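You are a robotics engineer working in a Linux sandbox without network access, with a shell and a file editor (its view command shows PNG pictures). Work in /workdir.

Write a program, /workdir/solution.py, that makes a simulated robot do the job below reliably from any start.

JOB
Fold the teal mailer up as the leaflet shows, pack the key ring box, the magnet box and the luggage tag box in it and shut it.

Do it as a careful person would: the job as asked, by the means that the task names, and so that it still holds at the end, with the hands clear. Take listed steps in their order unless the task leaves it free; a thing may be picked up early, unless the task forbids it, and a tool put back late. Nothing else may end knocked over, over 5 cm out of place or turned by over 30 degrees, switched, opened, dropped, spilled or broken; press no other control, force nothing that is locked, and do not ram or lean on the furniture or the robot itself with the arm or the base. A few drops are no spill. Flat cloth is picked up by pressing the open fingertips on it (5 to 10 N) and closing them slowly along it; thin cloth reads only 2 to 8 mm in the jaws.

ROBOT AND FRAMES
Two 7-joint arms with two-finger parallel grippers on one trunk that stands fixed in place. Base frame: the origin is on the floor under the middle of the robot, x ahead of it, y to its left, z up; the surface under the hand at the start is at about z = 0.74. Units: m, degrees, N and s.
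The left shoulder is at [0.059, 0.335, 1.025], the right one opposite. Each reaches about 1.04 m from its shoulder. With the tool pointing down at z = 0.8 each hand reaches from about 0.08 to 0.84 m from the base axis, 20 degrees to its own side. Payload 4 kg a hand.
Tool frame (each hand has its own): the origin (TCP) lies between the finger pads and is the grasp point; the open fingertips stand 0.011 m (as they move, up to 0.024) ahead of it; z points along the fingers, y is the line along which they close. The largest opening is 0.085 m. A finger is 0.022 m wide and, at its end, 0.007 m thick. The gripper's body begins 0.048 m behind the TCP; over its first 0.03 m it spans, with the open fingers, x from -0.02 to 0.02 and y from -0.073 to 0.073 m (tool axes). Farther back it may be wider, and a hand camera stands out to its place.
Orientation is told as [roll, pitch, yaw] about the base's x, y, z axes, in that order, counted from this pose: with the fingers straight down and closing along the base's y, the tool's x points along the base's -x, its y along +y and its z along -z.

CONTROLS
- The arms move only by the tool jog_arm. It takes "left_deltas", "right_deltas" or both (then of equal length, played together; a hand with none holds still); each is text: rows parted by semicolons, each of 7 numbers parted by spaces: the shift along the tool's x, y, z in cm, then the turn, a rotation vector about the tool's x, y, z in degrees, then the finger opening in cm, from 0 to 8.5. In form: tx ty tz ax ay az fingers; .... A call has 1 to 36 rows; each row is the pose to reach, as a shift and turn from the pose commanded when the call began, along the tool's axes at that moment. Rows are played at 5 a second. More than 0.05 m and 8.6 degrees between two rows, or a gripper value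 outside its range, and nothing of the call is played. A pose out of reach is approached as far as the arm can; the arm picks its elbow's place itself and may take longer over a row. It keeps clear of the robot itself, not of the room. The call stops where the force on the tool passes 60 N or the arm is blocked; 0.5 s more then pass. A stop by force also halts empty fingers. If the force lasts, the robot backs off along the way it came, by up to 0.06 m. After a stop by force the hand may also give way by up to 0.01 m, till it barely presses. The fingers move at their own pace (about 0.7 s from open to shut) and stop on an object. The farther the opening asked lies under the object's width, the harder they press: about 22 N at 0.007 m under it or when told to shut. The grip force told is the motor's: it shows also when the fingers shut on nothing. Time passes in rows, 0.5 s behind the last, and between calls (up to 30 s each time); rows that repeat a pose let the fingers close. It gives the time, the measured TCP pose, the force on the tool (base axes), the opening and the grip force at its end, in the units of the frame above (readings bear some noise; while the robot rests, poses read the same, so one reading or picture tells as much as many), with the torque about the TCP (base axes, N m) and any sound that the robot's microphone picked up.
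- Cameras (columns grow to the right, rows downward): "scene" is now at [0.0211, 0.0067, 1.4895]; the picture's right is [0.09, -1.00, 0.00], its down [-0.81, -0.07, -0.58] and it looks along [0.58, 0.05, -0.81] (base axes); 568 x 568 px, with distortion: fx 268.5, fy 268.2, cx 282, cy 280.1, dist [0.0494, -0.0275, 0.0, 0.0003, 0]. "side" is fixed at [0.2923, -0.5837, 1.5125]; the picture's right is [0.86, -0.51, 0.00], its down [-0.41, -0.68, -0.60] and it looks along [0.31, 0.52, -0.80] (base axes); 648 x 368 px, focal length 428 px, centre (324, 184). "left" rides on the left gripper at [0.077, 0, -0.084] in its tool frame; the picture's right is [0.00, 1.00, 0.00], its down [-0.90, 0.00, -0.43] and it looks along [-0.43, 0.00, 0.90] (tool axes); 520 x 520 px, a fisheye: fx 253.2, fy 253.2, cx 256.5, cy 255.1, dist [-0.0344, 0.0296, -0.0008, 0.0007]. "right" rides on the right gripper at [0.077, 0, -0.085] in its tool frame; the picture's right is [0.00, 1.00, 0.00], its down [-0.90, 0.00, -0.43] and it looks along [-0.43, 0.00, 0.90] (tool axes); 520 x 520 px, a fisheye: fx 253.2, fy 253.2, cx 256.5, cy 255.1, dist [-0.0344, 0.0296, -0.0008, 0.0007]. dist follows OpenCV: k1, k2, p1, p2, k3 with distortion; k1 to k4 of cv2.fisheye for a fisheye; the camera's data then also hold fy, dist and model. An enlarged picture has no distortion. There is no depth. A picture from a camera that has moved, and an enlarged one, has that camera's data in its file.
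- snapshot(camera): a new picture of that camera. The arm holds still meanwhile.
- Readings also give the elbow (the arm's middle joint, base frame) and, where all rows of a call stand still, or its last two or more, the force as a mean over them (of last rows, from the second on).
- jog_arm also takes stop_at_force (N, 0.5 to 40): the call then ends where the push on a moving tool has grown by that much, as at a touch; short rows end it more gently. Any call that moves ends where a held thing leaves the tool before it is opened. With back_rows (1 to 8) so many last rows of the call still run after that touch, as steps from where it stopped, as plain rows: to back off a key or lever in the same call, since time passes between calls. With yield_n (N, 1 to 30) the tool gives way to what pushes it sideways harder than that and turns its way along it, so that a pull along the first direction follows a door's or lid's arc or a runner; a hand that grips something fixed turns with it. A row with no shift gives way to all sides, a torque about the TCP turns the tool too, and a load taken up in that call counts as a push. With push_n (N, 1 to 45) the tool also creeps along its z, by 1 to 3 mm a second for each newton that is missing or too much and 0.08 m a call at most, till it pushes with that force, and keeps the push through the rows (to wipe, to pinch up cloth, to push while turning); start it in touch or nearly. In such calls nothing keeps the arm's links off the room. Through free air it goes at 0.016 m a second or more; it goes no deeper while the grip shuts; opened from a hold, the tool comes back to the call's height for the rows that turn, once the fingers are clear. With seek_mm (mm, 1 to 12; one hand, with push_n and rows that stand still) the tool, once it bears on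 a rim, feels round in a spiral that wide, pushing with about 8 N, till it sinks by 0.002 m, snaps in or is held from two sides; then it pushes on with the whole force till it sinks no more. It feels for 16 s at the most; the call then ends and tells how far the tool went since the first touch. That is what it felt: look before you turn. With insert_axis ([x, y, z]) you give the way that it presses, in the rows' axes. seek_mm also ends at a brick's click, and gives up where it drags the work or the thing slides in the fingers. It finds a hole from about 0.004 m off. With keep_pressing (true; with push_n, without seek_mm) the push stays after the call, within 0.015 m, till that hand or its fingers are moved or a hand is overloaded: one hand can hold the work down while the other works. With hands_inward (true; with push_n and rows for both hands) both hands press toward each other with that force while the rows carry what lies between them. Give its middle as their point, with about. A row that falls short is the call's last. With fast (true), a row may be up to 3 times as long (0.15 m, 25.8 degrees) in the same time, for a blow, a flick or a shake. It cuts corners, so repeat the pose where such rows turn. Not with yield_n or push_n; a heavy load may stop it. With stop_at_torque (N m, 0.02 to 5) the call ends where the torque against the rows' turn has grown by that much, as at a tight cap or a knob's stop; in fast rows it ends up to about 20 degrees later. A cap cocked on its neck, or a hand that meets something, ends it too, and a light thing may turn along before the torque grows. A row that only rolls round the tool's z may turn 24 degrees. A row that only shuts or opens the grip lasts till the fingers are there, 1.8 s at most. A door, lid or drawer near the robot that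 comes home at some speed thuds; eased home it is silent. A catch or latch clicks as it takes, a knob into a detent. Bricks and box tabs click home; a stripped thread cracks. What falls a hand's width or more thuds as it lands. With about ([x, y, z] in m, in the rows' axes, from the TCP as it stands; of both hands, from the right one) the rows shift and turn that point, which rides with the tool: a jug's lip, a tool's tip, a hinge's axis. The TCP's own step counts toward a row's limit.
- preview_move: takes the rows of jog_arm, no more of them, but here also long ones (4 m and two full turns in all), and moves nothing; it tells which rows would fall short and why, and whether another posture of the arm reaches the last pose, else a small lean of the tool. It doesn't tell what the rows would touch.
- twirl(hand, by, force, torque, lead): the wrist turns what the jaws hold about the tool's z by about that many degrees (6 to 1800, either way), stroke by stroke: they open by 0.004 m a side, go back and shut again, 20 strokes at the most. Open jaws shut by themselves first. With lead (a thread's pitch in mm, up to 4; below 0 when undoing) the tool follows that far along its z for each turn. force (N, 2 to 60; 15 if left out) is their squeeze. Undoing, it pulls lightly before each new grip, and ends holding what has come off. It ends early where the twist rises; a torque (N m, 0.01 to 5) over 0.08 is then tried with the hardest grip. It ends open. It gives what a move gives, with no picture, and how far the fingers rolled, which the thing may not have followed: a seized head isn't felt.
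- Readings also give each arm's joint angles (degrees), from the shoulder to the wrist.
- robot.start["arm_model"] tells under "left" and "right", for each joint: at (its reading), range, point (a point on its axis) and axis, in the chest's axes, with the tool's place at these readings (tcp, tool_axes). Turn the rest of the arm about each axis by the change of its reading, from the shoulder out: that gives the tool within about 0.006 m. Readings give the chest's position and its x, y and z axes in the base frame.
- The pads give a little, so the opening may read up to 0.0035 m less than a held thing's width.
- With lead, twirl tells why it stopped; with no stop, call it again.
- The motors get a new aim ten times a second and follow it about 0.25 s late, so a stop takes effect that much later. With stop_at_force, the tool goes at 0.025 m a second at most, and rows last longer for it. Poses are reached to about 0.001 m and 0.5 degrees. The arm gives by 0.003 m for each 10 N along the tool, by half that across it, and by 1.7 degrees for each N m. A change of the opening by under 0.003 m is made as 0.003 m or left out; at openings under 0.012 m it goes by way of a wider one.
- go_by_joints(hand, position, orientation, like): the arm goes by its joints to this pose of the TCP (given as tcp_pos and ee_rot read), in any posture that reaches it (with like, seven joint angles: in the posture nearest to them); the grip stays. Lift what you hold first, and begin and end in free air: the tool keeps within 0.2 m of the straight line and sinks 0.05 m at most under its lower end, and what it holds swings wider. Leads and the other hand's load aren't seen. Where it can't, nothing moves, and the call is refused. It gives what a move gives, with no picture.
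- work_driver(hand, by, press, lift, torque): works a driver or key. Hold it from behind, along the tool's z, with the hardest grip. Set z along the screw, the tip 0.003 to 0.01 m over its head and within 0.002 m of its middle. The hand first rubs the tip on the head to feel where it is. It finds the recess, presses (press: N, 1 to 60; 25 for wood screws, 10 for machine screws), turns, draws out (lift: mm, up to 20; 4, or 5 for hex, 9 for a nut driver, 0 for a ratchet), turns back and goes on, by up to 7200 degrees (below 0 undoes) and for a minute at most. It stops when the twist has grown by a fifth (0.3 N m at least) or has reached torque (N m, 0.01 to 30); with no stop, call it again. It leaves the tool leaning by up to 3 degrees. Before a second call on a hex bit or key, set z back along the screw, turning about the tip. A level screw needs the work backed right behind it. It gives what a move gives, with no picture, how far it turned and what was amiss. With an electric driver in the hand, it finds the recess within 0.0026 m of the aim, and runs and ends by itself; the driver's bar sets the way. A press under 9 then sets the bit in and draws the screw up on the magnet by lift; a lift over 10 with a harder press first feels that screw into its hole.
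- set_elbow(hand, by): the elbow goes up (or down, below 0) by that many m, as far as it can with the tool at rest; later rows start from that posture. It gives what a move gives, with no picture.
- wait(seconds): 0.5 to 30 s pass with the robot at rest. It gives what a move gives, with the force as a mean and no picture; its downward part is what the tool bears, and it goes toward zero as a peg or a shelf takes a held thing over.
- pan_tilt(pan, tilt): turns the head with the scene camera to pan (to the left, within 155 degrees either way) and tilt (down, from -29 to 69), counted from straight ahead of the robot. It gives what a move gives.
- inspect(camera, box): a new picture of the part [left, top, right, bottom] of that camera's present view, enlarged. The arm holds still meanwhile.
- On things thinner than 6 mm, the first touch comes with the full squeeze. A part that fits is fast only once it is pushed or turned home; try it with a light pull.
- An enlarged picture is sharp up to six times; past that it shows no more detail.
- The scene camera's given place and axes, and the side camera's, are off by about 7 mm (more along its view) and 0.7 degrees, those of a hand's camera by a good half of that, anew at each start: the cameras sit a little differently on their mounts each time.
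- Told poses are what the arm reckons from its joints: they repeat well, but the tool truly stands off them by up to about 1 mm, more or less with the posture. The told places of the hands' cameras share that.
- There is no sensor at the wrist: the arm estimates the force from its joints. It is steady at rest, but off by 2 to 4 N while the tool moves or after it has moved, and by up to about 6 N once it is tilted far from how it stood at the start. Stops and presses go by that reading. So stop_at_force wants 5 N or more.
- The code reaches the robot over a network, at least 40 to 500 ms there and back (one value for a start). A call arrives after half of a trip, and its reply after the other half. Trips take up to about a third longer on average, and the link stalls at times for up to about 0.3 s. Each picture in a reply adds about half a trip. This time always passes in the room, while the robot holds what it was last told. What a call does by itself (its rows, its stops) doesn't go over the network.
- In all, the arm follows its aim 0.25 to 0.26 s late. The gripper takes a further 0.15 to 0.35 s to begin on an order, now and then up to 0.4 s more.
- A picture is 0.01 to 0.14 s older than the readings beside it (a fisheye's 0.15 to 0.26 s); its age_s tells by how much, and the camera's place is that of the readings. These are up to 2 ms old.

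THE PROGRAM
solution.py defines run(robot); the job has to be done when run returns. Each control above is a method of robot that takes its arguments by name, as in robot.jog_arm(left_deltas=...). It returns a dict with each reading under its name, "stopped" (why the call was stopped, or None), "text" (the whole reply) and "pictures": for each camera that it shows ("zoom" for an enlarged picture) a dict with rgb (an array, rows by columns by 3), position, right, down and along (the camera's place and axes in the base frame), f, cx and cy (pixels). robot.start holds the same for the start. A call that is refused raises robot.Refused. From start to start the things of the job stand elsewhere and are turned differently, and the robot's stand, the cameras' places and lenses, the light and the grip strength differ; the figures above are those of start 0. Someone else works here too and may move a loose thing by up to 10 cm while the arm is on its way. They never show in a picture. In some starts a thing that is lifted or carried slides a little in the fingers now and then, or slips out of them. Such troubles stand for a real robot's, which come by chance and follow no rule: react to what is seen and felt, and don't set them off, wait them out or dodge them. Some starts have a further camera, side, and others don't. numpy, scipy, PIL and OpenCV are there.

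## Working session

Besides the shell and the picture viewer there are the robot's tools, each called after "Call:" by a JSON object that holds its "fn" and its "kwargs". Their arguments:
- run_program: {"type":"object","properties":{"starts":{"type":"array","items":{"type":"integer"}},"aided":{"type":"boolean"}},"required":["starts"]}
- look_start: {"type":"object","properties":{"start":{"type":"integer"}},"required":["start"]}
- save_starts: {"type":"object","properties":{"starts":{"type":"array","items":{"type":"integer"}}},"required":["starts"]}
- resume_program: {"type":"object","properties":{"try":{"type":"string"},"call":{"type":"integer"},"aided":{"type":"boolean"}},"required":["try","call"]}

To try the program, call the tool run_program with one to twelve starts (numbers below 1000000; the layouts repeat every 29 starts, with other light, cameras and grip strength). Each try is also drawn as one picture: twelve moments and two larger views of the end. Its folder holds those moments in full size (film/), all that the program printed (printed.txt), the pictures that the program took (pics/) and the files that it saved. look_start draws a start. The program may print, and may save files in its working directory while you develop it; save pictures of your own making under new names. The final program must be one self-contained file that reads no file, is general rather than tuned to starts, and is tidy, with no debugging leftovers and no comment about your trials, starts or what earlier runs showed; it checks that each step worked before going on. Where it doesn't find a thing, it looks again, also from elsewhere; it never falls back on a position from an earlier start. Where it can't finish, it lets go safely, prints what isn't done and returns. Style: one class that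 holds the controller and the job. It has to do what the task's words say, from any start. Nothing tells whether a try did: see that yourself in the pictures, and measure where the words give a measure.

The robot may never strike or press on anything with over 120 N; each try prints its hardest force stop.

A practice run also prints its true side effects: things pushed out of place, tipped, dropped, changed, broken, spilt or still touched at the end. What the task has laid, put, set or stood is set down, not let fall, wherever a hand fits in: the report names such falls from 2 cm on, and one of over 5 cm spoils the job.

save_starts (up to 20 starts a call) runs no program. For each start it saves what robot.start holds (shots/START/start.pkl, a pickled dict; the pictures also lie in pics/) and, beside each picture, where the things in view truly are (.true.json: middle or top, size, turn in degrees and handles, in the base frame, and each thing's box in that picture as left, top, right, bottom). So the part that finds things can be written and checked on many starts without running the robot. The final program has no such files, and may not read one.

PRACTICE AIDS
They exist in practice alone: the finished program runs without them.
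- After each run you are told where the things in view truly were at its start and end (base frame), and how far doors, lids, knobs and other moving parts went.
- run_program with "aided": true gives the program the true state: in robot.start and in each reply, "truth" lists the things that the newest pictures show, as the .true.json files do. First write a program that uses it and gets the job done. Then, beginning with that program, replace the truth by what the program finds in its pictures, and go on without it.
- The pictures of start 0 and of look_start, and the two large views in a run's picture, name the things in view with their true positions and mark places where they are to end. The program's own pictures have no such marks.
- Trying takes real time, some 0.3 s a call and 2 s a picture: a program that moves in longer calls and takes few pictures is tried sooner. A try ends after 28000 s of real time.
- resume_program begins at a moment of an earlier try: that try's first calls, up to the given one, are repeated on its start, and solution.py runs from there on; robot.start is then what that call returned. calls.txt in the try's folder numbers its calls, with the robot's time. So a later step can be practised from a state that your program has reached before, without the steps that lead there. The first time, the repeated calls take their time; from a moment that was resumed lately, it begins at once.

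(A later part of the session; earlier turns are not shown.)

```bash
cd /workdir; ls; ls dev; cat dev/lib.py; cat dev/steps.py
```

```text
build.sh
dev
last.sh
m.png
m1.png
mont.py
pics
runs
shots
solution.py
start0
cam.py
e1.py
e10.py
e11.py
e12.py
e13.py
e14.py
e15.py
e16.py
e17.py
e2.py
e3.py
e4.py
e5.py
e6.py
e7.py
e8.py
e9.py
ear.py
geo.py
lib.py
steps.py
wing.py
import numpy as np, cv2, time
np.set_printoptions(suppress=True,linewidth=200)
from scipy.spatial.transform import Rotation as Rot
R0=np.diag([-1.,1.,-1.])
def rv(axis,deg): 
    a=np.asarray(axis,float); return Rot.from_rotvec(a/np.linalg.norm(a)*np.radians(deg)).as_matrix()
def Rx(d): return rv([1,0,0],d)
def Ry(d): return rv([0,1,0],d)
def Rz(d): return rv([0,0,1],d)
def from_rpy(e): return Rot.from_euler('xyz',e,degrees=True).as_matrix()@R0
def to_rpy(R): return Rot.from_matrix(R@R0.T).as_euler('xyz',degrees=True)
def tiplen(w): return 0.011+np.sqrt(0.0575**2-(w/2-0.0057)**2)-0.044
HANDS=('left','right')
class Ctl:
    def __init__(s,robot):
        s.robot=robot; s.r=robot.start; s.cmd={}; s.T={}; s.unsure={h:False for h in HANDS}
        for h in HANDS: s.sync(h); s.cmd[h][2]=min(0.085,s.r[h+'_opening'])
        s.note(s.r)
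    def meas(s,h): return np.array(s.r[h+'_tcp_pos'],float),from_rpy(s.r[h+'_ee_rot'])
    def sync(s,h):
        p,R=s.meas(h); s.cmd[h]=[p,R,s.cmd[h][2] if h in s.cmd else 0.085]
    def note(s,r):
        if 'left_tcp_pos' in r: s.r=r
        for l in r.get('text','').split('\n'):
            if l and not l.startswith(('left_','right_','t:','chest','head','left joints','right joints','stopped')) and 'left_tcp_pos' in r and not r.get('pictures'): print('TEXT',l[:200],[k for k in r if not k.startswith(('left','right'))])
        for t in r.get('truth',[]) or []: s.T[t['name'].replace('teal mailer ','')]=t
        return r
    def play(s,paths,**kw):
        n=max(len(p) for p in paths.values())
        paths={h:list(p)+[p[-1]]*(n-len(p)) for h,p in paths.items()}
        for i in range(0,n,36):
            args={}
            for h,path in paths.items():
                p0,Ra,_=s.cmd[h]; rows=[]
                for p,R,w in path[i:i+36]:
                    d=Ra.T@(p-p0)*100; a=np.degrees(Rot.from_matrix(Ra.T@R).as_rotvec())
                    rows.append(' '.join('%.3f'%v for v in [*d,*a,np.clip(w*100,0,8.5)]))
                args[h+'_deltas']=';'.join(rows)
            r=s.note(s.robot.jog_arm(**args,**kw))
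            for h,path in paths.items(): s.cmd[h]=list(path[i:i+36][-1])
            if r['stopped'] and 'held thing' in r['stopped'] and not getattr(s,'carrying',False):
                k=i+int(r['stopped'].split('row ')[1].split()[0].strip(':,'))-1
                for h in paths: s.sync(h)
                lead={h:s.line(s.cmd[h],p[min(k,n-1)]) for h,p in paths.items()}; m=max(map(len,lead.values()))
                return s.play({h:lead[h]+lead[h][-1:]*(m-len(lead[h]))+p[k+1:] for h,p in paths.items()},**kw)
            if r['stopped'] or 'push_n' in kw:
                if r['stopped'] and 'by as much' not in r['stopped']: print('stopped:',r['stopped'][:150])
                for h in paths: s.sync(h); s.unsure[h]=not r['stopped']
                return r
            for h in paths:
                p,R=s.meas(h); e=np.linalg.norm(p-s.cmd[h][0])*1000; a=np.degrees(np.linalg.norm(Rot.from_matrix(R.T@s.cmd[h][1]).as_rotvec()))
                if e>5+0.8*np.linalg.norm(s.F(h))+20*s.unsure[h] or a>5:
                    print('SHORT',h,round(e),round(a),s.q(h),s.F(h),r['text'][-200:]); raise RuntimeError('short')
        return r
    def line(s,a,b,step=0.04,turn=8):
        rvv=Rot.from_matrix(a[1].T@b[1]).as_rotvec()
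        n=max(1,int(np.ceil(np.linalg.norm(b[0]-a[0])/step-1e-6)),int(np.ceil(np.degrees(np.linalg.norm(rvv))/turn-1e-6)))
        return [(a[0]+(b[0]-a[0])*k/n,a[1]@Rot.from_rotvec(rvv*k/n).as_matrix(),b[2]) for k in range(1,n+1)]
    def through(s,h,poses,step=0.04,turn=8):
        out=[]; a=s.cmd[h]
        for b in poses: out+=s.line(a,b,step,turn); a=b
        return out
    def go(s,step=0.04,turn=8,opts={},**hands):
        return s.play({h:s.through(h,p if isinstance(p,list) else [p],step,turn) for h,p in hands.items()},**opts)
    def frame(s):
        m=s.T['teal mailer']; s.o=np.array([m['centre'][0],m['centre'][1],0.74]); 
        y=np.radians(m['yaw']); ys=[]
        s.M=Rz(np.degrees(y))
    def P(s,x,y,z): return s.o+s.M@np.array([x,y,z])/1000
    def ang(s):
        return ' '.join(('%s=%.'+str(getattr(s,'dec',0))+'f')%(''.join(w[0] for w in k.split()),t['now']) for k,t in sorted(s.T.items()) if 'now' in t)
    def F(s,h): return np.round(s.r[h+'_wrist_force'],1)
    def ori(s,yaw=0,lean=0,toward=0):
        """camera side points to mailer direction yaw (deg, 0=+X); hand leans by lean toward direction 'toward'"""
        x=np.array([np.cos(np.radians(yaw)),np.sin(np.radians(yaw)),0]); z=np.array([0,0,-1.])
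        R=np.stack([x,np.cross(z,x),z],1)
        t=np.radians(toward)
        return s.M@rv([-np.sin(t),np.cos(t),0],lean)@R
    def tip(s,xyz,R,w=0.,off=(0,0,0)):
        """pose that puts the tool point off (mm, from the middle of the tips) at xyz"""
        return (s.P(*xyz)-R@(np.array([0,0,tiplen(w)])+np.array(off)/1000),R,w)
    def where(s,h,off=(0,0,0)):
        p,R=s.meas(h); w=s.r[h+'_opening']
        return np.round(s.M.T@(p+R@(np.array([0,0,tiplen(w)])+np.array(off)/1000)-s.o)*1000,1)
    def shift(s,h,d,w=None):
        p,R,w0=s.cmd[h]; return (p+s.M@np.array(d)/1000,R,w0 if w is None else w)
    def look(s,cam='scene',zoom=True,size=170,at=(0,30,30)):
        if zoom and cam=='scene':
            c=s.robot.start['pictures']['scene'] if 'scene' in s.robot.start.get('pictures',{}) and not hasattr(s,'sc') else s.sc
            d=s.P(*at)-c['position']; z=d@c['along']; u=c['cx']+c['f']*(d@c['right'])/z; v=c['cy']+c['f']*(d@c['down'])/z
            r=s.robot.inspect(camera='scene',box=[int(u-size/2),int(v-size/2),int(u+size/2),int(v+size/2)])
        else: r=s.robot.snapshot(camera=cam)
        return s.note(r)
    def press(s,h,n,rows=4):
        R=s.cmd[h][1]
        return s.go(opts=dict(push_n=n,keep_pressing=True,insert_axis=[float(v) for v in R.T@np.array([0,0,-1.])]),**{h:[tuple(s.cmd[h])]*rows})
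    def hold(s,h,xy,R,n=20,w=0.):
        s.go(**{h:s.tip((*xy,12),R,w)})
        s.go(step=0.002,opts=dict(stop_at_force=8),**{h:s.tip((*xy,-5),R,w)})
        return s.press(h,n)
    def jump(s,h,pose,like):
        r=s.note(s.robot.go_by_joints(hand=h,position=[float(v) for v in pose[0]],orientation=[float(v) for v in to_rpy(pose[1])],like=like))
        s.cmd[h]=[pose[0],pose[1],s.cmd[h][2]]; s.sync(h); return r
    def ready(s):
        for h,sg in (('left',1),('right',-1)):
            s.jump(h,(np.array([0.45,0.3*sg,1.0]),Rz(180)@R0),[-25,25,-35,90,15,70,-10])
    def q(s,h): return np.round(s.r[h+'_joint angles']).astype(int)
    def axis(s,h,d): return [float(v) for v in s.cmd[h][1].T@s.M@np.array(d,float)]
    def begin(s):
        s.sc=s.note(s.robot.snapshot(camera='scene'))['pictures']['scene']; s.frame()
        for h in HANDS:
            if s.cmd[h][2]<0.004: s.cmd[h][2]=0
    def state(s,tag='',h='right',**k):
        s.look(**k); m=s.T['teal mailer']; d=s.M.T@(np.array(m['centre'])-s.o)*1000
        print(tag,'|',' '.join(a for a in s.ang().split() if abs(float(a.split('=')[1]))>1.4),'| d',np.round(d[:2]),m['yaw'],m['tilt'],'|',s.where(h),s.F(h))
def mori(yaw=0,lean=0,toward=0):
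    x=np.array([np.cos(np.radians(yaw)),np.sin(np.radians(yaw)),0]); z=np.array([0,0,-1.]); t=np.radians(toward)
    return rv([-np.sin(t),np.cos(t),0],lean)@np.stack([x,np.cross(z,x),z],1)
def sin(d): return np.sin(np.radians(d))
def cos(d): return np.cos(np.radians(d))
OTHER={'left':'right','right':'left'}
class Job(Ctl):
    def relook(s):
        s.look(); s.frame()
    def rise(s,h,d=30,w=None):
        s.go(**{h:s.shift(h,(0,0,d),w)}); s.free(h)
    def free(s,h):
        if s.unsure[h]: s.sync(h); s.unsure[h]=False
    def slide(s,h,goal,yaw=-90,cam=90,at=(0,0),lean=(0,0),w=0.07):
        for k in range(3):
            s.relook(); now=np.degrees(np.arctan2(s.M[1,0],s.M[0,0])); d=np.r_[goal,0.74]-s.o; a=(yaw-now+180)%360-180
            if np.linalg.norm(d)<0.006 and abs(a)<2: break
            R=s.ori(cam,*lean)
            if k==0:
                s.go(**{h:s.tip((*at,90),R,w)}); s.hold(h,at,R,n=15,w=w)
            p,R,_=s.cmd[h]; n=int(max(np.linalg.norm(d)/0.008,abs(a)/3))+2
            rows=[(s.o+d*t+Rz(a*t)@(p-s.o),Rz(a*t)@R,w) for t in np.linspace(0,1,n+1)[1:]]
            s.play({h:rows},push_n=15,keep_pressing=True,insert_axis=s.axis(h,(0,0,-1)))
        if k: s.rise(h,60)
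        s.relook()
    def carry(s,h,name,to,turn):
        t=s.T[name]; p=np.array(t['centre']); a=(t['yaw']+90)%180-90
        def pose(xy,z,a,w): return (np.array([xy[0],xy[1],z+tiplen(w)]),Rz(a+180+90)@R0,w)
        cur=np.degrees(np.arctan2(*s.cmd[h][1][1::-1,0])); a=cur-90+(a-cur+90+90)%180-90
        b=a+(turn-a+90)%180-90; wd=t['size'][0]
        s.go(**{h:[pose(p,0.84,a,0.085),pose(p,0.752,a,0.085)]})
        z=0.744
        s.go(**{h:[pose(p,z,a,wd+0.012)]*3+[pose(p,z,a,wd-0.006)]*5}); print('grip',s.r[h+'_opening'],s.r[h+'_finger_force'])
        s.go(step=0.03,**{h:[pose(p,0.80,a,wd-0.006),pose(to,0.80,b,wd-0.006),pose(to,z+0.01,b,wd-0.006),pose(to,z+0.0005,b,wd-0.006)]})
        s.go(**{h:[pose(to,z+0.0005,b,wd+0.015)]*4}); s.rise(h,100)
    def hinge(s,origin,turn,w,f):
        L=Rz(turn)
        def pose(y,z,yaw=0,roll=0,lean=0,finger=0,up=0):
            q=np.array([*origin,0])+L@np.array([finger*(w/2+3),y,z])
            return s.tip(q,s.M@L@Rz(yaw*f)@Rx(lean)@Ry(roll*f)@mori(90),w/1000,(11,finger*(w/2+3),-up))
        def local(h,finger=0,up=0):
            return L.T@(s.where(h,(11,finger*(w/2+3),-up))-[*origin,0])
        return pose,local,L
    def lift(s,h,origin,turn,r,f=1,w=30,N=7,H=9):
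        pose,local,L=s.hinge(origin,turn,w,f); roll=np.degrees(np.arcsin(H/(w+12)))
        s.go(**{h:[pose(-r-10,50,-4,finger=-f),pose(-r-7,6,-4,finger=-f)]})
        s.go(step=0.002,opts=dict(stop_at_force=5),**{h:pose(-r-7,-5,-4,finger=-f)})
        z0=local(h)[2]
        def push(rows): 
            s.go(opts=dict(push_n=N,keep_pressing=True,insert_axis=s.axis(h,L[:,1])),**{h:rows})
        s.go(step=0.002,**{h:pose(-r-1,z0,-4,finger=-f)})
        push([tuple(s.cmd[h])]*6)
        y=local(h,-f)[1]
        push([pose(y,z0+H*t,-4,roll*t,finger=-f) for t in np.linspace(0,1,7)[1:]])
        y=local(h,-f)[1]
        push([pose(y,z0+H,-4+8*t,roll,finger=-f) for t in np.linspace(0,1,5)[1:]])
        return pose,local,roll
    def arc(s,pose,r,th,lean,up,inside=0,**k):
        """edge on the finger's face (or the tip on the panel's face)"""
        if th+lean>90: r,up=r-up,0
        r-=inside
        return pose(-r*cos(th)-1.5*sin(th),1.5+r*sin(th)-1.5*cos(th),lean=lean,up=up,**k)
    def raise_(s,h,origin,turn,r,to,f=1,w=30,N=7,H=9,lean=lambda th:30,span=20):
        pose,local,roll=s.lift(h,origin,turn,r,f,w,N,H)
        th0=np.degrees((H-2)/r); rows=[]
        dy=local(h,f,H-2)[1]+r*cos(th0)+1.5*sin(th0); print('dy',round(dy,1))
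        pose=s.hinge(np.array(origin)+(Rz(turn)@[0,dy,0])[:2],turn,w,f)[0]
        for t in np.linspace(0,1,11)[1:]:
            rows.append(s.arc(pose,r,th0+span*t,lean(th0+span*t)*t,H-2+(12-H+2)*t,0,yaw=4*(1-t),roll=roll*(1-t),finger=f))
        rows+=[s.arc(pose,r,th,lean(th),12,0) for th in np.linspace(th0+span,to,int((to-th0-span)/4)+2)[1:]]
        return pose,rows
    def drag(s,h,goal,yaw=-90,n=15):
        for k in range(3):
            s.relook(); now=np.degrees(np.arctan2(s.M[1,0],s.M[0,0])); d=np.r_[goal,0.74]-s.o; a=(yaw-now+180)%360-180
            if np.linalg.norm(d)<0.008 and abs(a)<2.5: break
            p,R,w=s.cmd[h]; m=int(max(np.linalg.norm(d)/0.008,abs(a)/3))+2
            rows=[(s.o+d*t+Rz(a*t)@(p-s.o),Rz(a*t)@R,w) for t in np.linspace(0,1,m+1)[1:]]
            s.play({h:rows},push_n=n,keep_pressing=True,insert_axis=s.axis(h,(0,0,-1)))
    def crease(s):
        RL=s.ori(90,30,180)
        s.go(left=s.tip((-20,83,50),RL),right=[s.tip((200,-60,120),s.ori(90),0.04),s.tip((0,-140,80),s.ori(90),0.04)])
        s.hold('left',(-20,83),RL,n=30); s.relook()
        pose,rows=s.raise_('right',(0,51.5),0,166.2,68,f=1,w=40,N=6,H=12,lean=lambda th:np.clip((th-10)/3,0,15))
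        s.go(right=rows); s.state('back creased')
        s.go(right=rows[::-1][:14]+[s.tip((0,-150,60),s.ori(90),0.04)]); s.free('right')
        s.rise('left',50)
        s.go(left=[s.tip((-20,40,100),RL),s.tip((-15,0,60),RL)])
        s.hold('left',(-15,0),RL,n=35); s.relook()
        pose,rows=s.raise_('right',(0,-51.5),0,63.2,80,f=1,w=40,N=8,H=9,lean=lambda th:8)
        s.go(right=rows); s.state('front creased')
        s.go(right=s.tip((0,-135,50),s.ori(90),0.04)); s.free('right'); s.rise('left',60)
    def overfold(s):
        RL=s.ori(180,15,180)
        s.go(left=[s.tip((-100,0,110),s.ori(135,20,180),0.07),s.tip((-172,0,60),RL,0.07)])
        s.hold('left',(-172,0),RL,n=35,w=0.07); s.relook(); s.state('held')
        s.go(right=[s.tip((100,-100,160),s.ori(90),0.0),s.tip((120,100,180),s.ori(180),0.),s.tip((30,200,160),s.ori(-110),0.),s.tip((-30,275,125),s.ori(-90),0.)])
        pose,_,_=s.hinge((-30,51.5),180,0,1); lean=lambda th:np.clip((th-20)/4,0,25)
        rows=[s.arc(pose,218.8,th,lean(th),15) for th in range(14,123,4)]
        s.go(right=[s.arc(pose,224,14,0,15)]+rows[:4]); s.state('up'); print(s.q('right'))
        s.go(right=rows[4:]); s.state('up')
        down=[s.arc(pose,r,122,25,0) for r in (190,55)]
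        over=[s.arc(pose,55,th,25-(th-122)*0.4,0) for th in range(122,159,4)]
        s.go(right=down,step=0.015); s.go(right=over,step=0.004); s.state('over')
        s.note(s.robot.wait(seconds=5)); s.state('held')
        s.note(s.robot.wait(seconds=5)); s.state('held')
        s.go(right=over[::-2]+down[::-1]+rows[:12:-1]+[s.tip((-30,140,235),s.ori(-90))],step=0.02); s.state('rel'); s.relook()
        s.go(right=[s.tip((150,140,260),s.ori(-90)),s.tip((150,-60,220),s.ori(-90)),s.tip((-35,-130,90),s.ori(-90))])
        def pose(y,z,lean=0,up=0): return s.tip((-35,-51.5+y,z),s.M@Rx(lean)@mori(-90),0,(-11,0,-up))
        rows=[s.arc(pose,63.2,th,6,10) for th in range(22,159,4)]
        s.go(right=[s.arc(pose,70,22,6,10)]+rows[:22],step=0.01); s.state('up')
        s.go(right=rows[22:],step=0.004); s.state('over')
        s.note(s.robot.wait(seconds=5)); s.state('held')
        s.note(s.robot.wait(seconds=5)); s.state('held')
        s.go(right=rows[:8:-2]+[s.tip((-35,-130,90),s.ori(-90))],step=0.02); s.state('rel')
    def sided(s,h,xyz,cam,lx=0,ly=0,w=0.,off=(0,0,0)):
        """pose given for the right hand on the right side, mirrored for the left"""
        g=1 if h=='right' else -1
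        return s.tip((xyz[0]*g,xyz[1],xyz[2]),s.ori(90-(90-cam)*g,np.hypot(lx,ly),np.degrees(np.arctan2(ly,lx*g))),w/1000,(off[0],off[1]*g,off[2]))
    def earpose(s,h,t,e):
        k=np.array({1:[(0,190,50,0),(45,200,48,-10),(90,235,38,-16),(130,260,28,-20),(170,270,22,-22)],
                   -1:[(0,170,35,0),(90,190,22,0),(130,230,22,3),(170,262,20,3)]}[t],float)
        cam,lx,ly=[np.interp(e,k[:,0],k[:,i]) for i in (1,2,3)]
        c=np.array([(a,b,0) for a in(-11,11) for b in(-6.3,6.3)]+[(a,b,-8) for a in(-8,8) for b in(-13,13)])@mori(cam,np.hypot(lx,ly),np.degrees(np.arctan2(ly,lx))).T
        a=max(e,0); d=np.array([cos(a),-t*sin(a),0]); n=np.array([sin(a),t*cos(a),0])
        p=np.array([95,51.5*t,0])+31*d+(1.5-(c@n).min())*n; p[2]=7-c[:,2].min()
        if e<0: p+=[-46.5*(1-cos(e))*0.8,-t*46.5*sin(e),0]
        return s.sided(h,p,cam,lx,ly)
    def floorhold(s,o):
        s.go(**{o:[s.sided(o,(150,-30,150),230,13,0),s.sided(o,(26,-8,110),270,10,-6),s.sided(o,(26,-8,12),270,10,-6)]})
        s.go(step=0.002,opts=dict(stop_at_force=8),**{o:s.sided(o,(26,-8,-5),270,10,-6)}); s.press(o,30)
    def leave(s,o):
        s.go(**{o:[s.sided(o,(26,-8,110),270,10,-6),s.sided(o,(190,-30,160),230,13,0)]}); s.free(o)
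    def ears(s,h):
        for t in (1,-1):
            s.relook()
            rows=[s.earpose(h,t,e) for e in range(-60,157,6)]
            up=lambda p,z:(p[0]+[0,0,z/1000],p[1],p[2])
            out=lambda p,x:(p[0]+s.M@[x/1000*(1 if h=='right' else -1),t*0.01,0.03],p[1],p[2])
            s.go(**{h:[up(out(rows[0],70),80),out(rows[0],40),rows[0]]})
            s.go(step=0.008,**{h:rows}); s.note(s.robot.wait(seconds=6)); s.state('held',h)
            s.go(step=0.012,**{h:rows[:19:-1]+[s.sided(h,(170,0,40),200,40,0)]}); s.state('rel',h)
    def sidecrease(s,h):
        g=1 if h=='right' else -1
        s.relook()
        s.go(**{h:s.sided(h,(245,0,80),180,0,0,40)})
        pose,rows=s.raise_(h,(98.2*g,0),90*g,129.8,88,f=g,w=40,N=6,H=12,lean=lambda th:20)
        s.go(**{h:rows}); s.state('up',h)
        s.go(**{h:[s.sided(h,(240,0,130),180,10,0,40)]}); s.free(h); s.state('rel',h)
    def roll(s,h):
        s.relook(); w=60
        def pose(x,z,lean,w=w,face=6.3,up=0): return s.sided(h,(x,-6,z),270,lean,-4,w,(0,w/2+face,-up))
        rise=[pose(98.2+(129.8-(a+20>90)*10)*cos(a)+1.5*sin(a),1.5+(129.8-(a+20>90)*10)*sin(a),20,up=10*(a+20<=90),face=9) for a in range(22,91,4)]
        s.go(**{h:[pose(240,130,20),pose(235,50,20,up=10)]+rise}); s.state('upright',h)
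        top=[pose(98.2+54*cos(a)+2*sin(a),64.6+54*sin(a)-2*cos(a),20-(a-90)/18) for a in range(90,181,6)]
        s.go(step=0.01,**{h:top}); s.state('top',h)
        s.leave(OTHER[h])
        down=[]
        for a in range(0,91,6):
            r=42; x=91.4-r*cos(a)-1.5*sin(a); z=64.6-r*sin(a)+1.5*cos(a)
            down.append(pose(x,z,max(0,15-a/2),w=100.5-x,face=0))
        for i in (0,8): s.go(step=0.01,**{h:down[i:i+8]}); s.state('down',h); print(s.r[h+'_opening'])
        p=s.sided(h,(94.8,-6,24),270,0,-4,10)
        r=s.go(**{h:[(p[0],p[1],0.002)]*5}); print(r['text'][-400:] if 'click' in r['text'] else 'no click',r[h+'_opening']); s.state('pinched',h)
        s.go(**{h:[(p[0],p[1],0.03)]*4}); s.state('open',h)
        s.go(**{h:[s.sided(h,(94.8,-6,110),270,0,-4,30),s.sided(h,(190,-30,160),230,13,0)]}); s.state('out',h)
    def presstop(s,h):
        P=lambda z:s.sided(h,(95,-6,z),270,0,-4,0)
        s.go(**{h:[P(110),P(73)]}); s.go(step=0.002,opts=dict(stop_at_force=6),**{h:P(55)})
        s.press(h,11,rows=4); s.rise(h,50); s.state('seated',h)
    def pick(s,h,name):
        t=s.T[name]; p=np.array(t['centre']); g=1 if h=='right' else -1
        cam=(t["yaw"]+90-100*g+90)%180-90+100*g; R=mori(cam,10,cam); wd=t['size'][0]
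        def pose(z,w): return (np.array([p[0],p[1],0.74+z])-R@[0,0,tiplen(w)],R,w)
        s.go(**{h:[pose(0.14,wd+0.025),pose(0.009,wd+0.025)]})
        s.go(**{h:[pose(0.009,wd+0.01)]*2+[pose(0.009,wd-0.006)]*5}); w=s.r[h+'_opening']+0.001; print('grip',w,s.r[h+'_finger_force'])
        q=pose(0.13,wd-0.006); s.go(**{h:[q,(q[0],mori(110*g),q[2])]})
        return w*1000
    def pack(s,h,name,side,gap=30):
        w=s.pick(h,name); s.relook(); g=1 if h=='right' else -1
        P=lambda x,z,w:s.sided(h,(x*side*g,3,z),270,0,-10,w)
        z=12.3 if side else 20.5
        s.go(**{h:[s.sided(h,(150,-30,130),270,0,-10,w-6),P(20,120,w-6),P(20,z+12,w-6)]})
        s.go(step=0.004,**{h:P(20,z,w-6)}); print(s.F(h))
        s.go(**{h:[P(20,z,w+7)]*4})
        if side:
            x=20-w/2-6.3-8
            s.go(**{h:[P(20,32,w+7),P(x,34,0),P(x,34,0),P(x,34,0),P(x,34,0),P(x,13,0)]})
            s.go(step=0.006,**{h:P(gap-6.3,13,0)})
            s.go(**{h:[P(gap-12,14,0),P(10,120,0)]})
        else: s.go(**{h:P(0,120,w+7)})
        s.go(**{h:s.sided(h,(200,-40,140),250,10,0,0)}); s.state('packed',h,size=110)
        print([(np.round(s.M.T@(np.array(t['centre'])-s.o)*1000),t['yaw']) for k,t in s.T.items() if k.endswith('box')])
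    def wingpose(s,h,e):
        k=np.array([(0,270,22,0),(60,270,20,-8),(110,270,14,-12),(170,270,8,-16)],float)
        cam,lx,ly=[np.interp(e,k[:,0],k[:,i]) for i in (1,2,3)]
        c=np.array([(a,b,0) for a in(-11,11) for b in(-6.3,6.3)]+[(a,b,z) for a in(-8,8) for b in(-13,13) for z in(-8,-26)])@mori(cam,np.hypot(lx,ly),np.degrees(np.arctan2(ly,lx))).T
        d=np.array([cos(e),-sin(e),0]); n=np.array([sin(e),cos(e),0])
        return s.sided(h,np.array([87,54,116])+34*d+(1.5-(c@n).min())*n,cam,lx,ly)
    def wing(s,h,to=156):
        o=OTHER[h]; s.relook()
        H=lambda z,w:s.sided(o,(40+(z-160)*0.21,55.5,z),180,12,0,w)
        rows=[s.wingpose(h,e) for e in range(-24,to+1,6)]
        up=lambda p,x,z:(p[0]+s.M@[x/1000*(1 if h=='right' else -1),0,z/1000],p[1],p[2])
        s.go(**{o:[s.sided(o,(190,0,250),200,12,0,50),H(250,50),H(160,50)],h:[up(rows[0],90,40)]})
        s.go(**{o:[H(160,0)]*6}); print(s.r[o+'_opening'],s.F(o))
        s.go(**{h:rows[0]}); s.go(step=0.008,**{h:rows}); s.note(s.robot.wait(seconds=6)); s.state('held',h,at=(0,30,90))
        s.go(step=0.012,**{h:rows[:14:-1]+[s.sided(h,(220,-40,150),270,20,0)]}); s.state('rel',h,at=(0,30,90))
        s.go(**{o:[H(160,40)]*3+[H(250,40),s.sided(o,(190,0,250),200,12,0,40)]}); s.state('free',h,at=(0,30,90))
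    def wallhold(s,o,n=20):
        H=lambda z:s.sided(o,(99.7,0,z),180,35,0,60,(5,0,0))
        s.go(**{o:[s.sided(o,(160,0,130),180,35,0,60),H(74)]})
        s.go(step=0.002,opts=dict(stop_at_force=6),**{o:H(58)}); s.press(o,n)
    def cap(s,h,a,f,lean=None,b=32,w=45,x=25,gap=0):
        C=np.array([51.5-99.8*sin(a),64.6+99.8*cos(a)]); d=np.array([-sin(a+f),cos(a+f)]); n=np.array([cos(a+f),sin(a+f)]); nl=np.array([cos(a),sin(a)])
        def at(l):
            j=np.array([cos(l),sin(l)]); u=np.array([-sin(l),cos(l)])
            return C+b*d+(1.5-min(0,-6.3*j@n,(-13*j+7*u)@n))*n,j
        if lean is None:
            lean=next(l for l in np.arange(-30,80,0.25) if (at(l)[0]+w*at(l)[1]-C)@nl>=1.5+gap)
        Q=at(lean)[0]
        return s.sided(h,(x,*Q),180,0,-lean,w,(0,-w/2,0)),lean
    def flapgrip(s,a,f,w=0,b=20,x=20,diag=0):
        p=np.array([x+(b-20)*np.tan(np.radians(diag)),51.5-99.8*sin(a)-b*sin(a+f),64.6+99.8*cos(a)+b*cos(a+f)])
        return s.tip(p,s.M@Rx(a+f)@mori(180,diag,0),w/1000)
    def onlid(s,h,a,back,lean,w=45,x=25):
        r=99.8-back
        return s.sided(h,(x,51.5-r*sin(a)+1.5*cos(a),64.6+r*cos(a)+1.5*sin(a)),180,0,-lean,w,(0,w/2,0))
```

```bash
cd /workdir; cat dev/e16.py dev/e17.py; cat dev/geo.py; cat dev/cam.py; cat build.sh; cat mont.py
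```

```text
def run(robot):
    c=Job(robot); c.begin(); h='right'; at=(0,0,90)
    c.wallhold('left',25); c.state('held','left',at=at); c.frame()
    def seg(fn,keys,n):
        k=np.array(keys,float)
        return [fn(*[np.interp(t,range(len(k)),k[:,i]) for i in range(k.shape[1])]) for t in np.linspace(0,len(k)-1,n+1)]
    c.go(right=[c.sided(h,(190,20,260),180,10,0,45),c.flapgrip(0,0,45,80),c.flapgrip(0,0,45)])
    c.go(right=[c.flapgrip(0,0)]*6)
    c.go(right=seg(c.flapgrip,[(0,0),(-25,70)],14)); c.state('70',at=at); print(c.q(h))
    c.go(right=seg(c.flapgrip,[(-25,70),(-45,135)],14)); c.state('135',at=at); print(c.q(h))
    c.note(robot.wait(seconds=6))
    c.go(right=seg(c.flapgrip,[(-45,135),(-15,80)],14)); c.state('back',at=at)
    c.go(right=[c.flapgrip(-15,80,40)]*4+[c.flapgrip(-15,80,40,68),c.sided(h,(20,-5,230),180,0,-45,45)]); c.state('rel',at=at)
    cap=lambda a,f,l:c.cap(h,a,f,l)[0]
    c.go(right=[c.sided(h,(25,50,230),180,0,-20,45),cap(-18,50,15)]); c.state('above',at=at)
    l=c.cap(h,35,116)[1]; print(l)
    c.go(right=seg(cap,[(-18,50,15),(-8,85,20),(15,105,15),(35,116,l)],18)); c.state('f116',at=at)
    cap=lambda a,f:c.cap(h,a,f)[0]
    c.go(right=seg(cap,[(35,116),(55,116)],8)); c.state('55',at=at)
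    c.go(right=seg(cap,[(55,116),(68,110)],8)); c.state('in',at=at)
def run(robot):
    c=Job(robot); c.begin(); h='right'; at=(0,0,70); c.cmd[h][2]=0.045
    c.go(step=0.006,right=[c.onlid(h,70,35,5),c.onlid(h,74,20,0),c.onlid(h,80,18,0),c.onlid(h,85,18,0)]); c.state('85',at=at)
    c.go(step=0.002,opts=dict(stop_at_force=8),right=c.onlid(h,100,18,0)); c.state('touch',at=at)
    c.press(h,12,rows=8); c.state('press',at=at)
    c.rise(h,60); c.state('off',at=at)
    c.go(right=c.sided(h,(220,-40,150),200,10,0,45)); c.rise('left',50); c.go(left=c.sided('left',(220,-40,150),200,10,0,45))
    robot.wait(seconds=20); c.state('end',at=at,size=110)
"""offline helpers: arm kinematics, mailer model, gripper clearance"""
import numpy as np, pickle
from scipy.spatial.transform import Rotation as Rot
from lib import *
import cv2
PT=np.array([[.06,.33,-.1284],[.06,.3354,0],[.06,.3417,.2104],[.06,.3353,.4208],[.06,.329,.6292],[.06,.3288,.7351],[.06,.3286,.9025]])
AX=np.array([[0,0,-1.],[0,1,0],[0,0,1],[0,1,0],[0,0,1],[0,1,0],[0,0,1]])
LO=np.array([-175,-126,-175,2,-175,-117,-175.]); HI=np.array([175,126,175,145,175,117,175.])
def fk(h,q):
    sg=1 if h=='left' else -1
    R=np.eye(3); t=np.array([0,0,1.0249]); P=[];A=[]
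    for p,a,x in zip(PT*[1,sg,1],AX*[1,1,sg],np.radians(q)):
        P.append(R@p+t); A.append(R@a)
        K=np.array([[0,-a[2],a[1]],[a[2],0,-a[0]],[-a[1],a[0],0]]); E=np.eye(3)+np.sin(x)*K+(1-np.cos(x))*K@K
        t=t+R@(p-E@p); R=R@E
    return R@np.array([.06,.3286*sg,1.0446])+t,R@np.diag([-1.,-1,1]),np.array(P),np.array(A)
def ik(h,p,R,q0,it=60):
    q=np.array(q0,float)
    for k in range(it):
        t,Q,P,A=fk(h,q); e=np.r_[p-t,0.3*Rot.from_matrix(R@Q.T).as_rotvec()]
        if np.linalg.norm(e)<2e-4: break
        J=np.vstack([np.cross(A,t-P).T,0.3*A.T])
        W=np.ones(7)
        for _ in range(2):
            Jw=J*W; d=W*(Jw.T@np.linalg.solve(Jw@Jw.T+1e-4*np.eye(6),e)); d=np.degrees(d)
            W=np.where(((q>HI-4)&(d>0))|((q<LO+4)&(d<0)),0.03,W)
        d*=min(1,15/np.abs(d).max()); q=np.clip(q+d,LO+1,HI-1)
    return q,np.linalg.norm(e)
READY=[-22,18,-35,98,11,68,-15]
# panels: name -> (parent, pivot, axis, polygon), flat coordinates in mm
def panels():
    P={'floor':(None,None,None,[(-98.2,-51.5),(98.2,-51.5),(98.2,51.5),(-98.2,51.5)]),
     'fw':('floor',(0,-51.5),(-1,0),[(-95,-51.5),(-95,-114.7),(-11,-114.7),(-8,-107),(0,-103.7),(8,-107),(11,-114.7),(95,-114.7),(95,-51.5)]),
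     'bw':('floor',(0,51.5),(1,0),[(-95,51.5),(95,51.5),(95,114.5),(-95,114.5)]),
     'l':('bw',(0,114.5),(1,0),[(-87,114.5),(87,114.5),(87,214.3),(-87,214.3)]),
     'tf':('l',(0,214.3),(1,0),[(-82,214.3),(82,214.3),(82,251),(76,264.5),(63,270.3),(-63,270.3),(-76,264.5),(-82,251)])}
    for n,s in (('r',1),('l',-1)):
        m=lambda pts:[(s*x,y) for x,y in pts]
        ear=[(95,54),(138,54),(141.5,57.5),(141.5,97),(118,110.5),(95,112.5)]
        P[n+'be']=('bw',(95*s,0),(0,-s),m(ear)); P[n+'fe']=('fw',(95*s,0),(0,-s),m([(x,-y) for x,y in ear]))
        P[n+'lw']=('l',(87*s,0),(0,-s),m([(87,117.5),(100,120.5),(114,129),(127,141.5),(140,158),(140,188),(87,207.5)]))
        P[n+'ow']=('floor',(98.2*s,0),(0,-s),m([(98.2,-52.5),(161.3,-52.5),(161.3,52.5),(98.2,52.5)]))
        P[n+'wt']=(n+'ow',(161.3*s,0),(0,-s),m([(161.3,-48.5),(168.1,-48.5),(168.1,48.5),(161.3,48.5)]))
        P[n+'iw']=(n+'wt',(168.1*s,0),(0,-s),m([(168.1,-48.3),(228,-45.3),(228,-11),(231,-9),(231,9),(228,11),(228,45.3),(168.1,48.3)]))
    return P
PAN=panels()
def frames(ang):
    F={}
    for n,(par,piv,ax,_) in PAN.items():
        if par is None: F[n]=(np.eye(3),np.zeros(3)); continue
        R,t=F[par]; E=rv([*ax,0],ang.get(n,0)); p=np.array([*piv,1.5]); F[n]=(R@E,t+R@(p-E@p))
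    return F
SAMP={}
for n,(_,_,_,poly) in PAN.items():
    c=np.array(poly,np.float32); pts=[]
    for a,b in zip(c,np.roll(c,-1,0)): pts+=list(np.linspace(a,b,int(np.linalg.norm(b-a)/2)+2))
    pts+=[(x,y) for x in np.arange(c[:,0].min(),c[:,0].max(),4) for y in np.arange(c[:,1].min(),c[:,1].max(),4) if cv2.pointPolygonTest(c,(float(x),float(y)),False)>0]
    SAMP[n]=np.c_[np.array(pts),np.full(len(pts),1.5)]
def cloud(ang):
    F=frames(ang); return {n:SAMP[n]@F[n][0].T+F[n][1] for n in PAN}
def parts(w):
    """boxes (name, centre, half, rot) in the tool frame, mm"""
    tz=tiplen(w/1000)*1000; h=w/2; B=[]; I=np.eye(3)
    def link(n,a,b,hx,ht):
        a=np.array([0,*a]);b=np.array([0,*b]); d=b-a; L=np.linalg.norm(d); z=d/L
        B.append((n,(a+b)/2,np.array([hx,ht,L/2+ht*0.7]),np.stack([[1,0,0],np.cross(z,[1,0,0]),z],1)))
    f=w/85
    for s in (1,-1):
        B.append(('pad',np.array([0,s*(h+3),tz-19]),np.array([11,3,19]),I))
        B.append(('sup',np.array([0,s*(h+9.5),tz-24]),np.array([8,3.5,17]),I))
        link('lnk',(s*(h+7.5),tz-44),(s*13,-79),18,6)
        link('fol',(s*(h+10),tz-44),(s*(h+26),tz-51),13,6)
        link('cpl',(s*(h+26),tz-51),(s*(57+6*f),-68-23*f),13,6.5)
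        link('drv',(s*(57+6*f),-68-23*f),(s*31,-86),8,8)
    B.append(('palm',np.array([0,0,-66]),np.array([13,24,15]),I))
    B.append(('palm',np.array([0,0,-93]),np.array([13,43,15]),I))
    B.append(('block',np.array([-43.5,0,-104]),np.array([12,14,18.5]),I))
    B.append(('cam',np.array([82,0,-103]),np.array([13,13,13]),Ry(-25)))
    B.append(('stalk',np.array([54,0,-118]),np.array([20,5,5]),Ry(-25)))
    B.append(('vis',np.array([55,0,-157]),np.array([23,46,13]),I))
    return B
def sdf(pts,w):
    """pts in the tool frame -> dict part -> distances"""
    D={}
    for n,c,hf,R in parts(w):
        q=np.abs((pts-c)@R)-hf; d=np.linalg.norm(np.maximum(q,0),axis=1)+np.minimum(q.max(1),0)
        D[n]=np.minimum(D.get(n,1e9),d)
    q=np.stack([np.hypot(pts[:,0],pts[:,1])-39,np.abs(pts[:,2]+230)-124],1)
    D['base']=np.linalg.norm(np.maximum(q,0),axis=1)+np.minimum(q.max(1),0)
    return D
def hull(w):
    pts=[]
    g=np.array([(a,b,c) for a in(-1,0,1) for b in(-1,0,1) for c in(-1,-.5,0,.5,1)])
    for n,c,hf,R in parts(w): pts+=list(c+(g*hf)@R.T)
    pts+=[(39*np.cos(a),39*np.sin(a),z) for a in np.arange(0,6.28,.4) for z in np.arange(-106,-350,-15)]
    return np.array(pts)
def clear(pose,ang,lim=6,other=None):
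    """pose = (tcp in mailer mm, R, w mm); returns near pairs"""
    p,R,w=pose; out={}
    for n,pts in cloud(ang).items():
        for k,d in sdf((pts-p)@R,w).items():
            if d.min()-1.5<lim: out[k+':'+n]=round(float(d.min()-1.5),1)
    z=(hull(w)@R.T+p)[:,2].min()
    if z<lim: out['table']=round(float(z),1)
    if other is not None:
        pts=hull(other[2])@other[1].T+other[0]
        d=min(v.min() for v in sdf((pts-p)@R,w).values())
        if d<30: out['hand']=round(float(d),1)
    return out
def mori(yaw=0,lean=0,toward=0):
    x=np.array([np.cos(np.radians(yaw)),np.sin(np.radians(yaw)),0]); z=np.array([0,0,-1.]); t=np.radians(toward)
    return rv([-np.sin(t),np.cos(t),0],lean)@np.stack([x,np.cross(z,x),z],1)
def mtip(xyz,R,w=0.,off=(0,0,0)): return (np.array(xyz,float)-R@(np.array([0,0,tiplen(w/1000)*1000])+off),R,w)
def reach(h,poses,o=(0.45,0),q0=READY):
    M=Rz(-90); q=np.array(q0,float); out=[]
    cur=fk(h,q)[:2]
    for p,R,w in poses:
        P=np.array([*o,0.74])+M@p/1000; Q=M@R
        v=Rot.from_matrix(cur[1].T@Q).as_rotvec(); n=int(max(np.linalg.norm(v)/0.25,np.linalg.norm(P-cur[0])/0.08))+1
        for k in range(1,n+1): q,e=ik(h,cur[0]+(P-cur[0])*k/n,cur[1]@Rot.from_rotvec(v*k/n).as_matrix(),q)
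        cur=(P,Q); out.append((np.round(q).astype(int),round(e*1000,1)))
    return out
import numpy as np, json, cv2
from PIL import Image
def load(p):
    c=json.load(open(p.replace('.png','.json'))); c['rgb']=np.array(Image.open(p).convert('RGB')); return c
def project(c,P):
    P=np.asarray(P,float); d=P-np.array(c['position'])
    x=d@np.array(c['right']); y=d@np.array(c['down']); z=d@np.array(c['along'])
    k=c.get('dist')
    if c.get('model')=='fisheye':
        r=np.hypot(x,y)+1e-12; th=np.arctan2(r,z); t2=th*th
        s=th*(1+k[0]*t2+k[1]*t2**2+k[2]*t2**3+k[3]*t2**4)/r; a=x*s;b=y*s
    else:
        a=x/z;b=y/z
        if k is not None:
            r2=a*a+b*b; s=1+k[0]*r2+k[1]*r2**2+k[4]*r2**3
            a,b=a*s+2*k[2]*a*b+k[3]*(r2+2*a*a), b*s+k[2]*(r2+2*b*b)+2*k[3]*a*b
    return np.stack([c['cx']+c['f']*a,c['cy']+c.get('fy',c['f'])*b],-1)
def ortho(c,o,yaw,xr,yr,z,res):
    xs=np.arange(xr[0],xr[1],res); ys=np.arange(yr[1],yr[0],-res)
    X,Y=np.meshgrid(xs,ys); cs,sn=np.cos(yaw),np.sin(yaw)
    P=np.stack([o[0]+cs*X-sn*Y,o[1]+sn*X+cs*Y,np.full_like(X,z)],-1)
    uv=project(c,P).astype(np.float32)
    return cv2.remap(c['rgb'],uv[...,0],uv[...,1],cv2.INTER_CUBIC)
#!/bin/bash
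cat /workdir/dev/lib.py /workdir/dev/steps.py "$@" > /workdir/solution.py
import sys
from PIL import Image, ImageDraw
def mont(files,out,cols=3,size=560):
    rows=(len(files)+cols-1)//cols
    W=Image.new('RGB',(cols*size,rows*size))
    for i,f in enumerate(files):
        im=Image.open(f).convert('RGB'); im.thumbnail((size,size)) if max(im.size)>size else None
        if max(im.size)<size:
            s=size/max(im.size); im=im.resize((int(im.size[0]*s),int(im.size[1]*s)),Image.LANCZOS)
        ImageDraw.Draw(im).text((3,3),f.split('/')[-1],fill=(255,255,0))
        W.paste(im,((i%cols)*size,(i//cols)*size))
    W.save(out)
if __name__=='__main__':
    mont(sys.argv[3:],'m.png',int(sys.argv[1]),int(sys.argv[2]))
```

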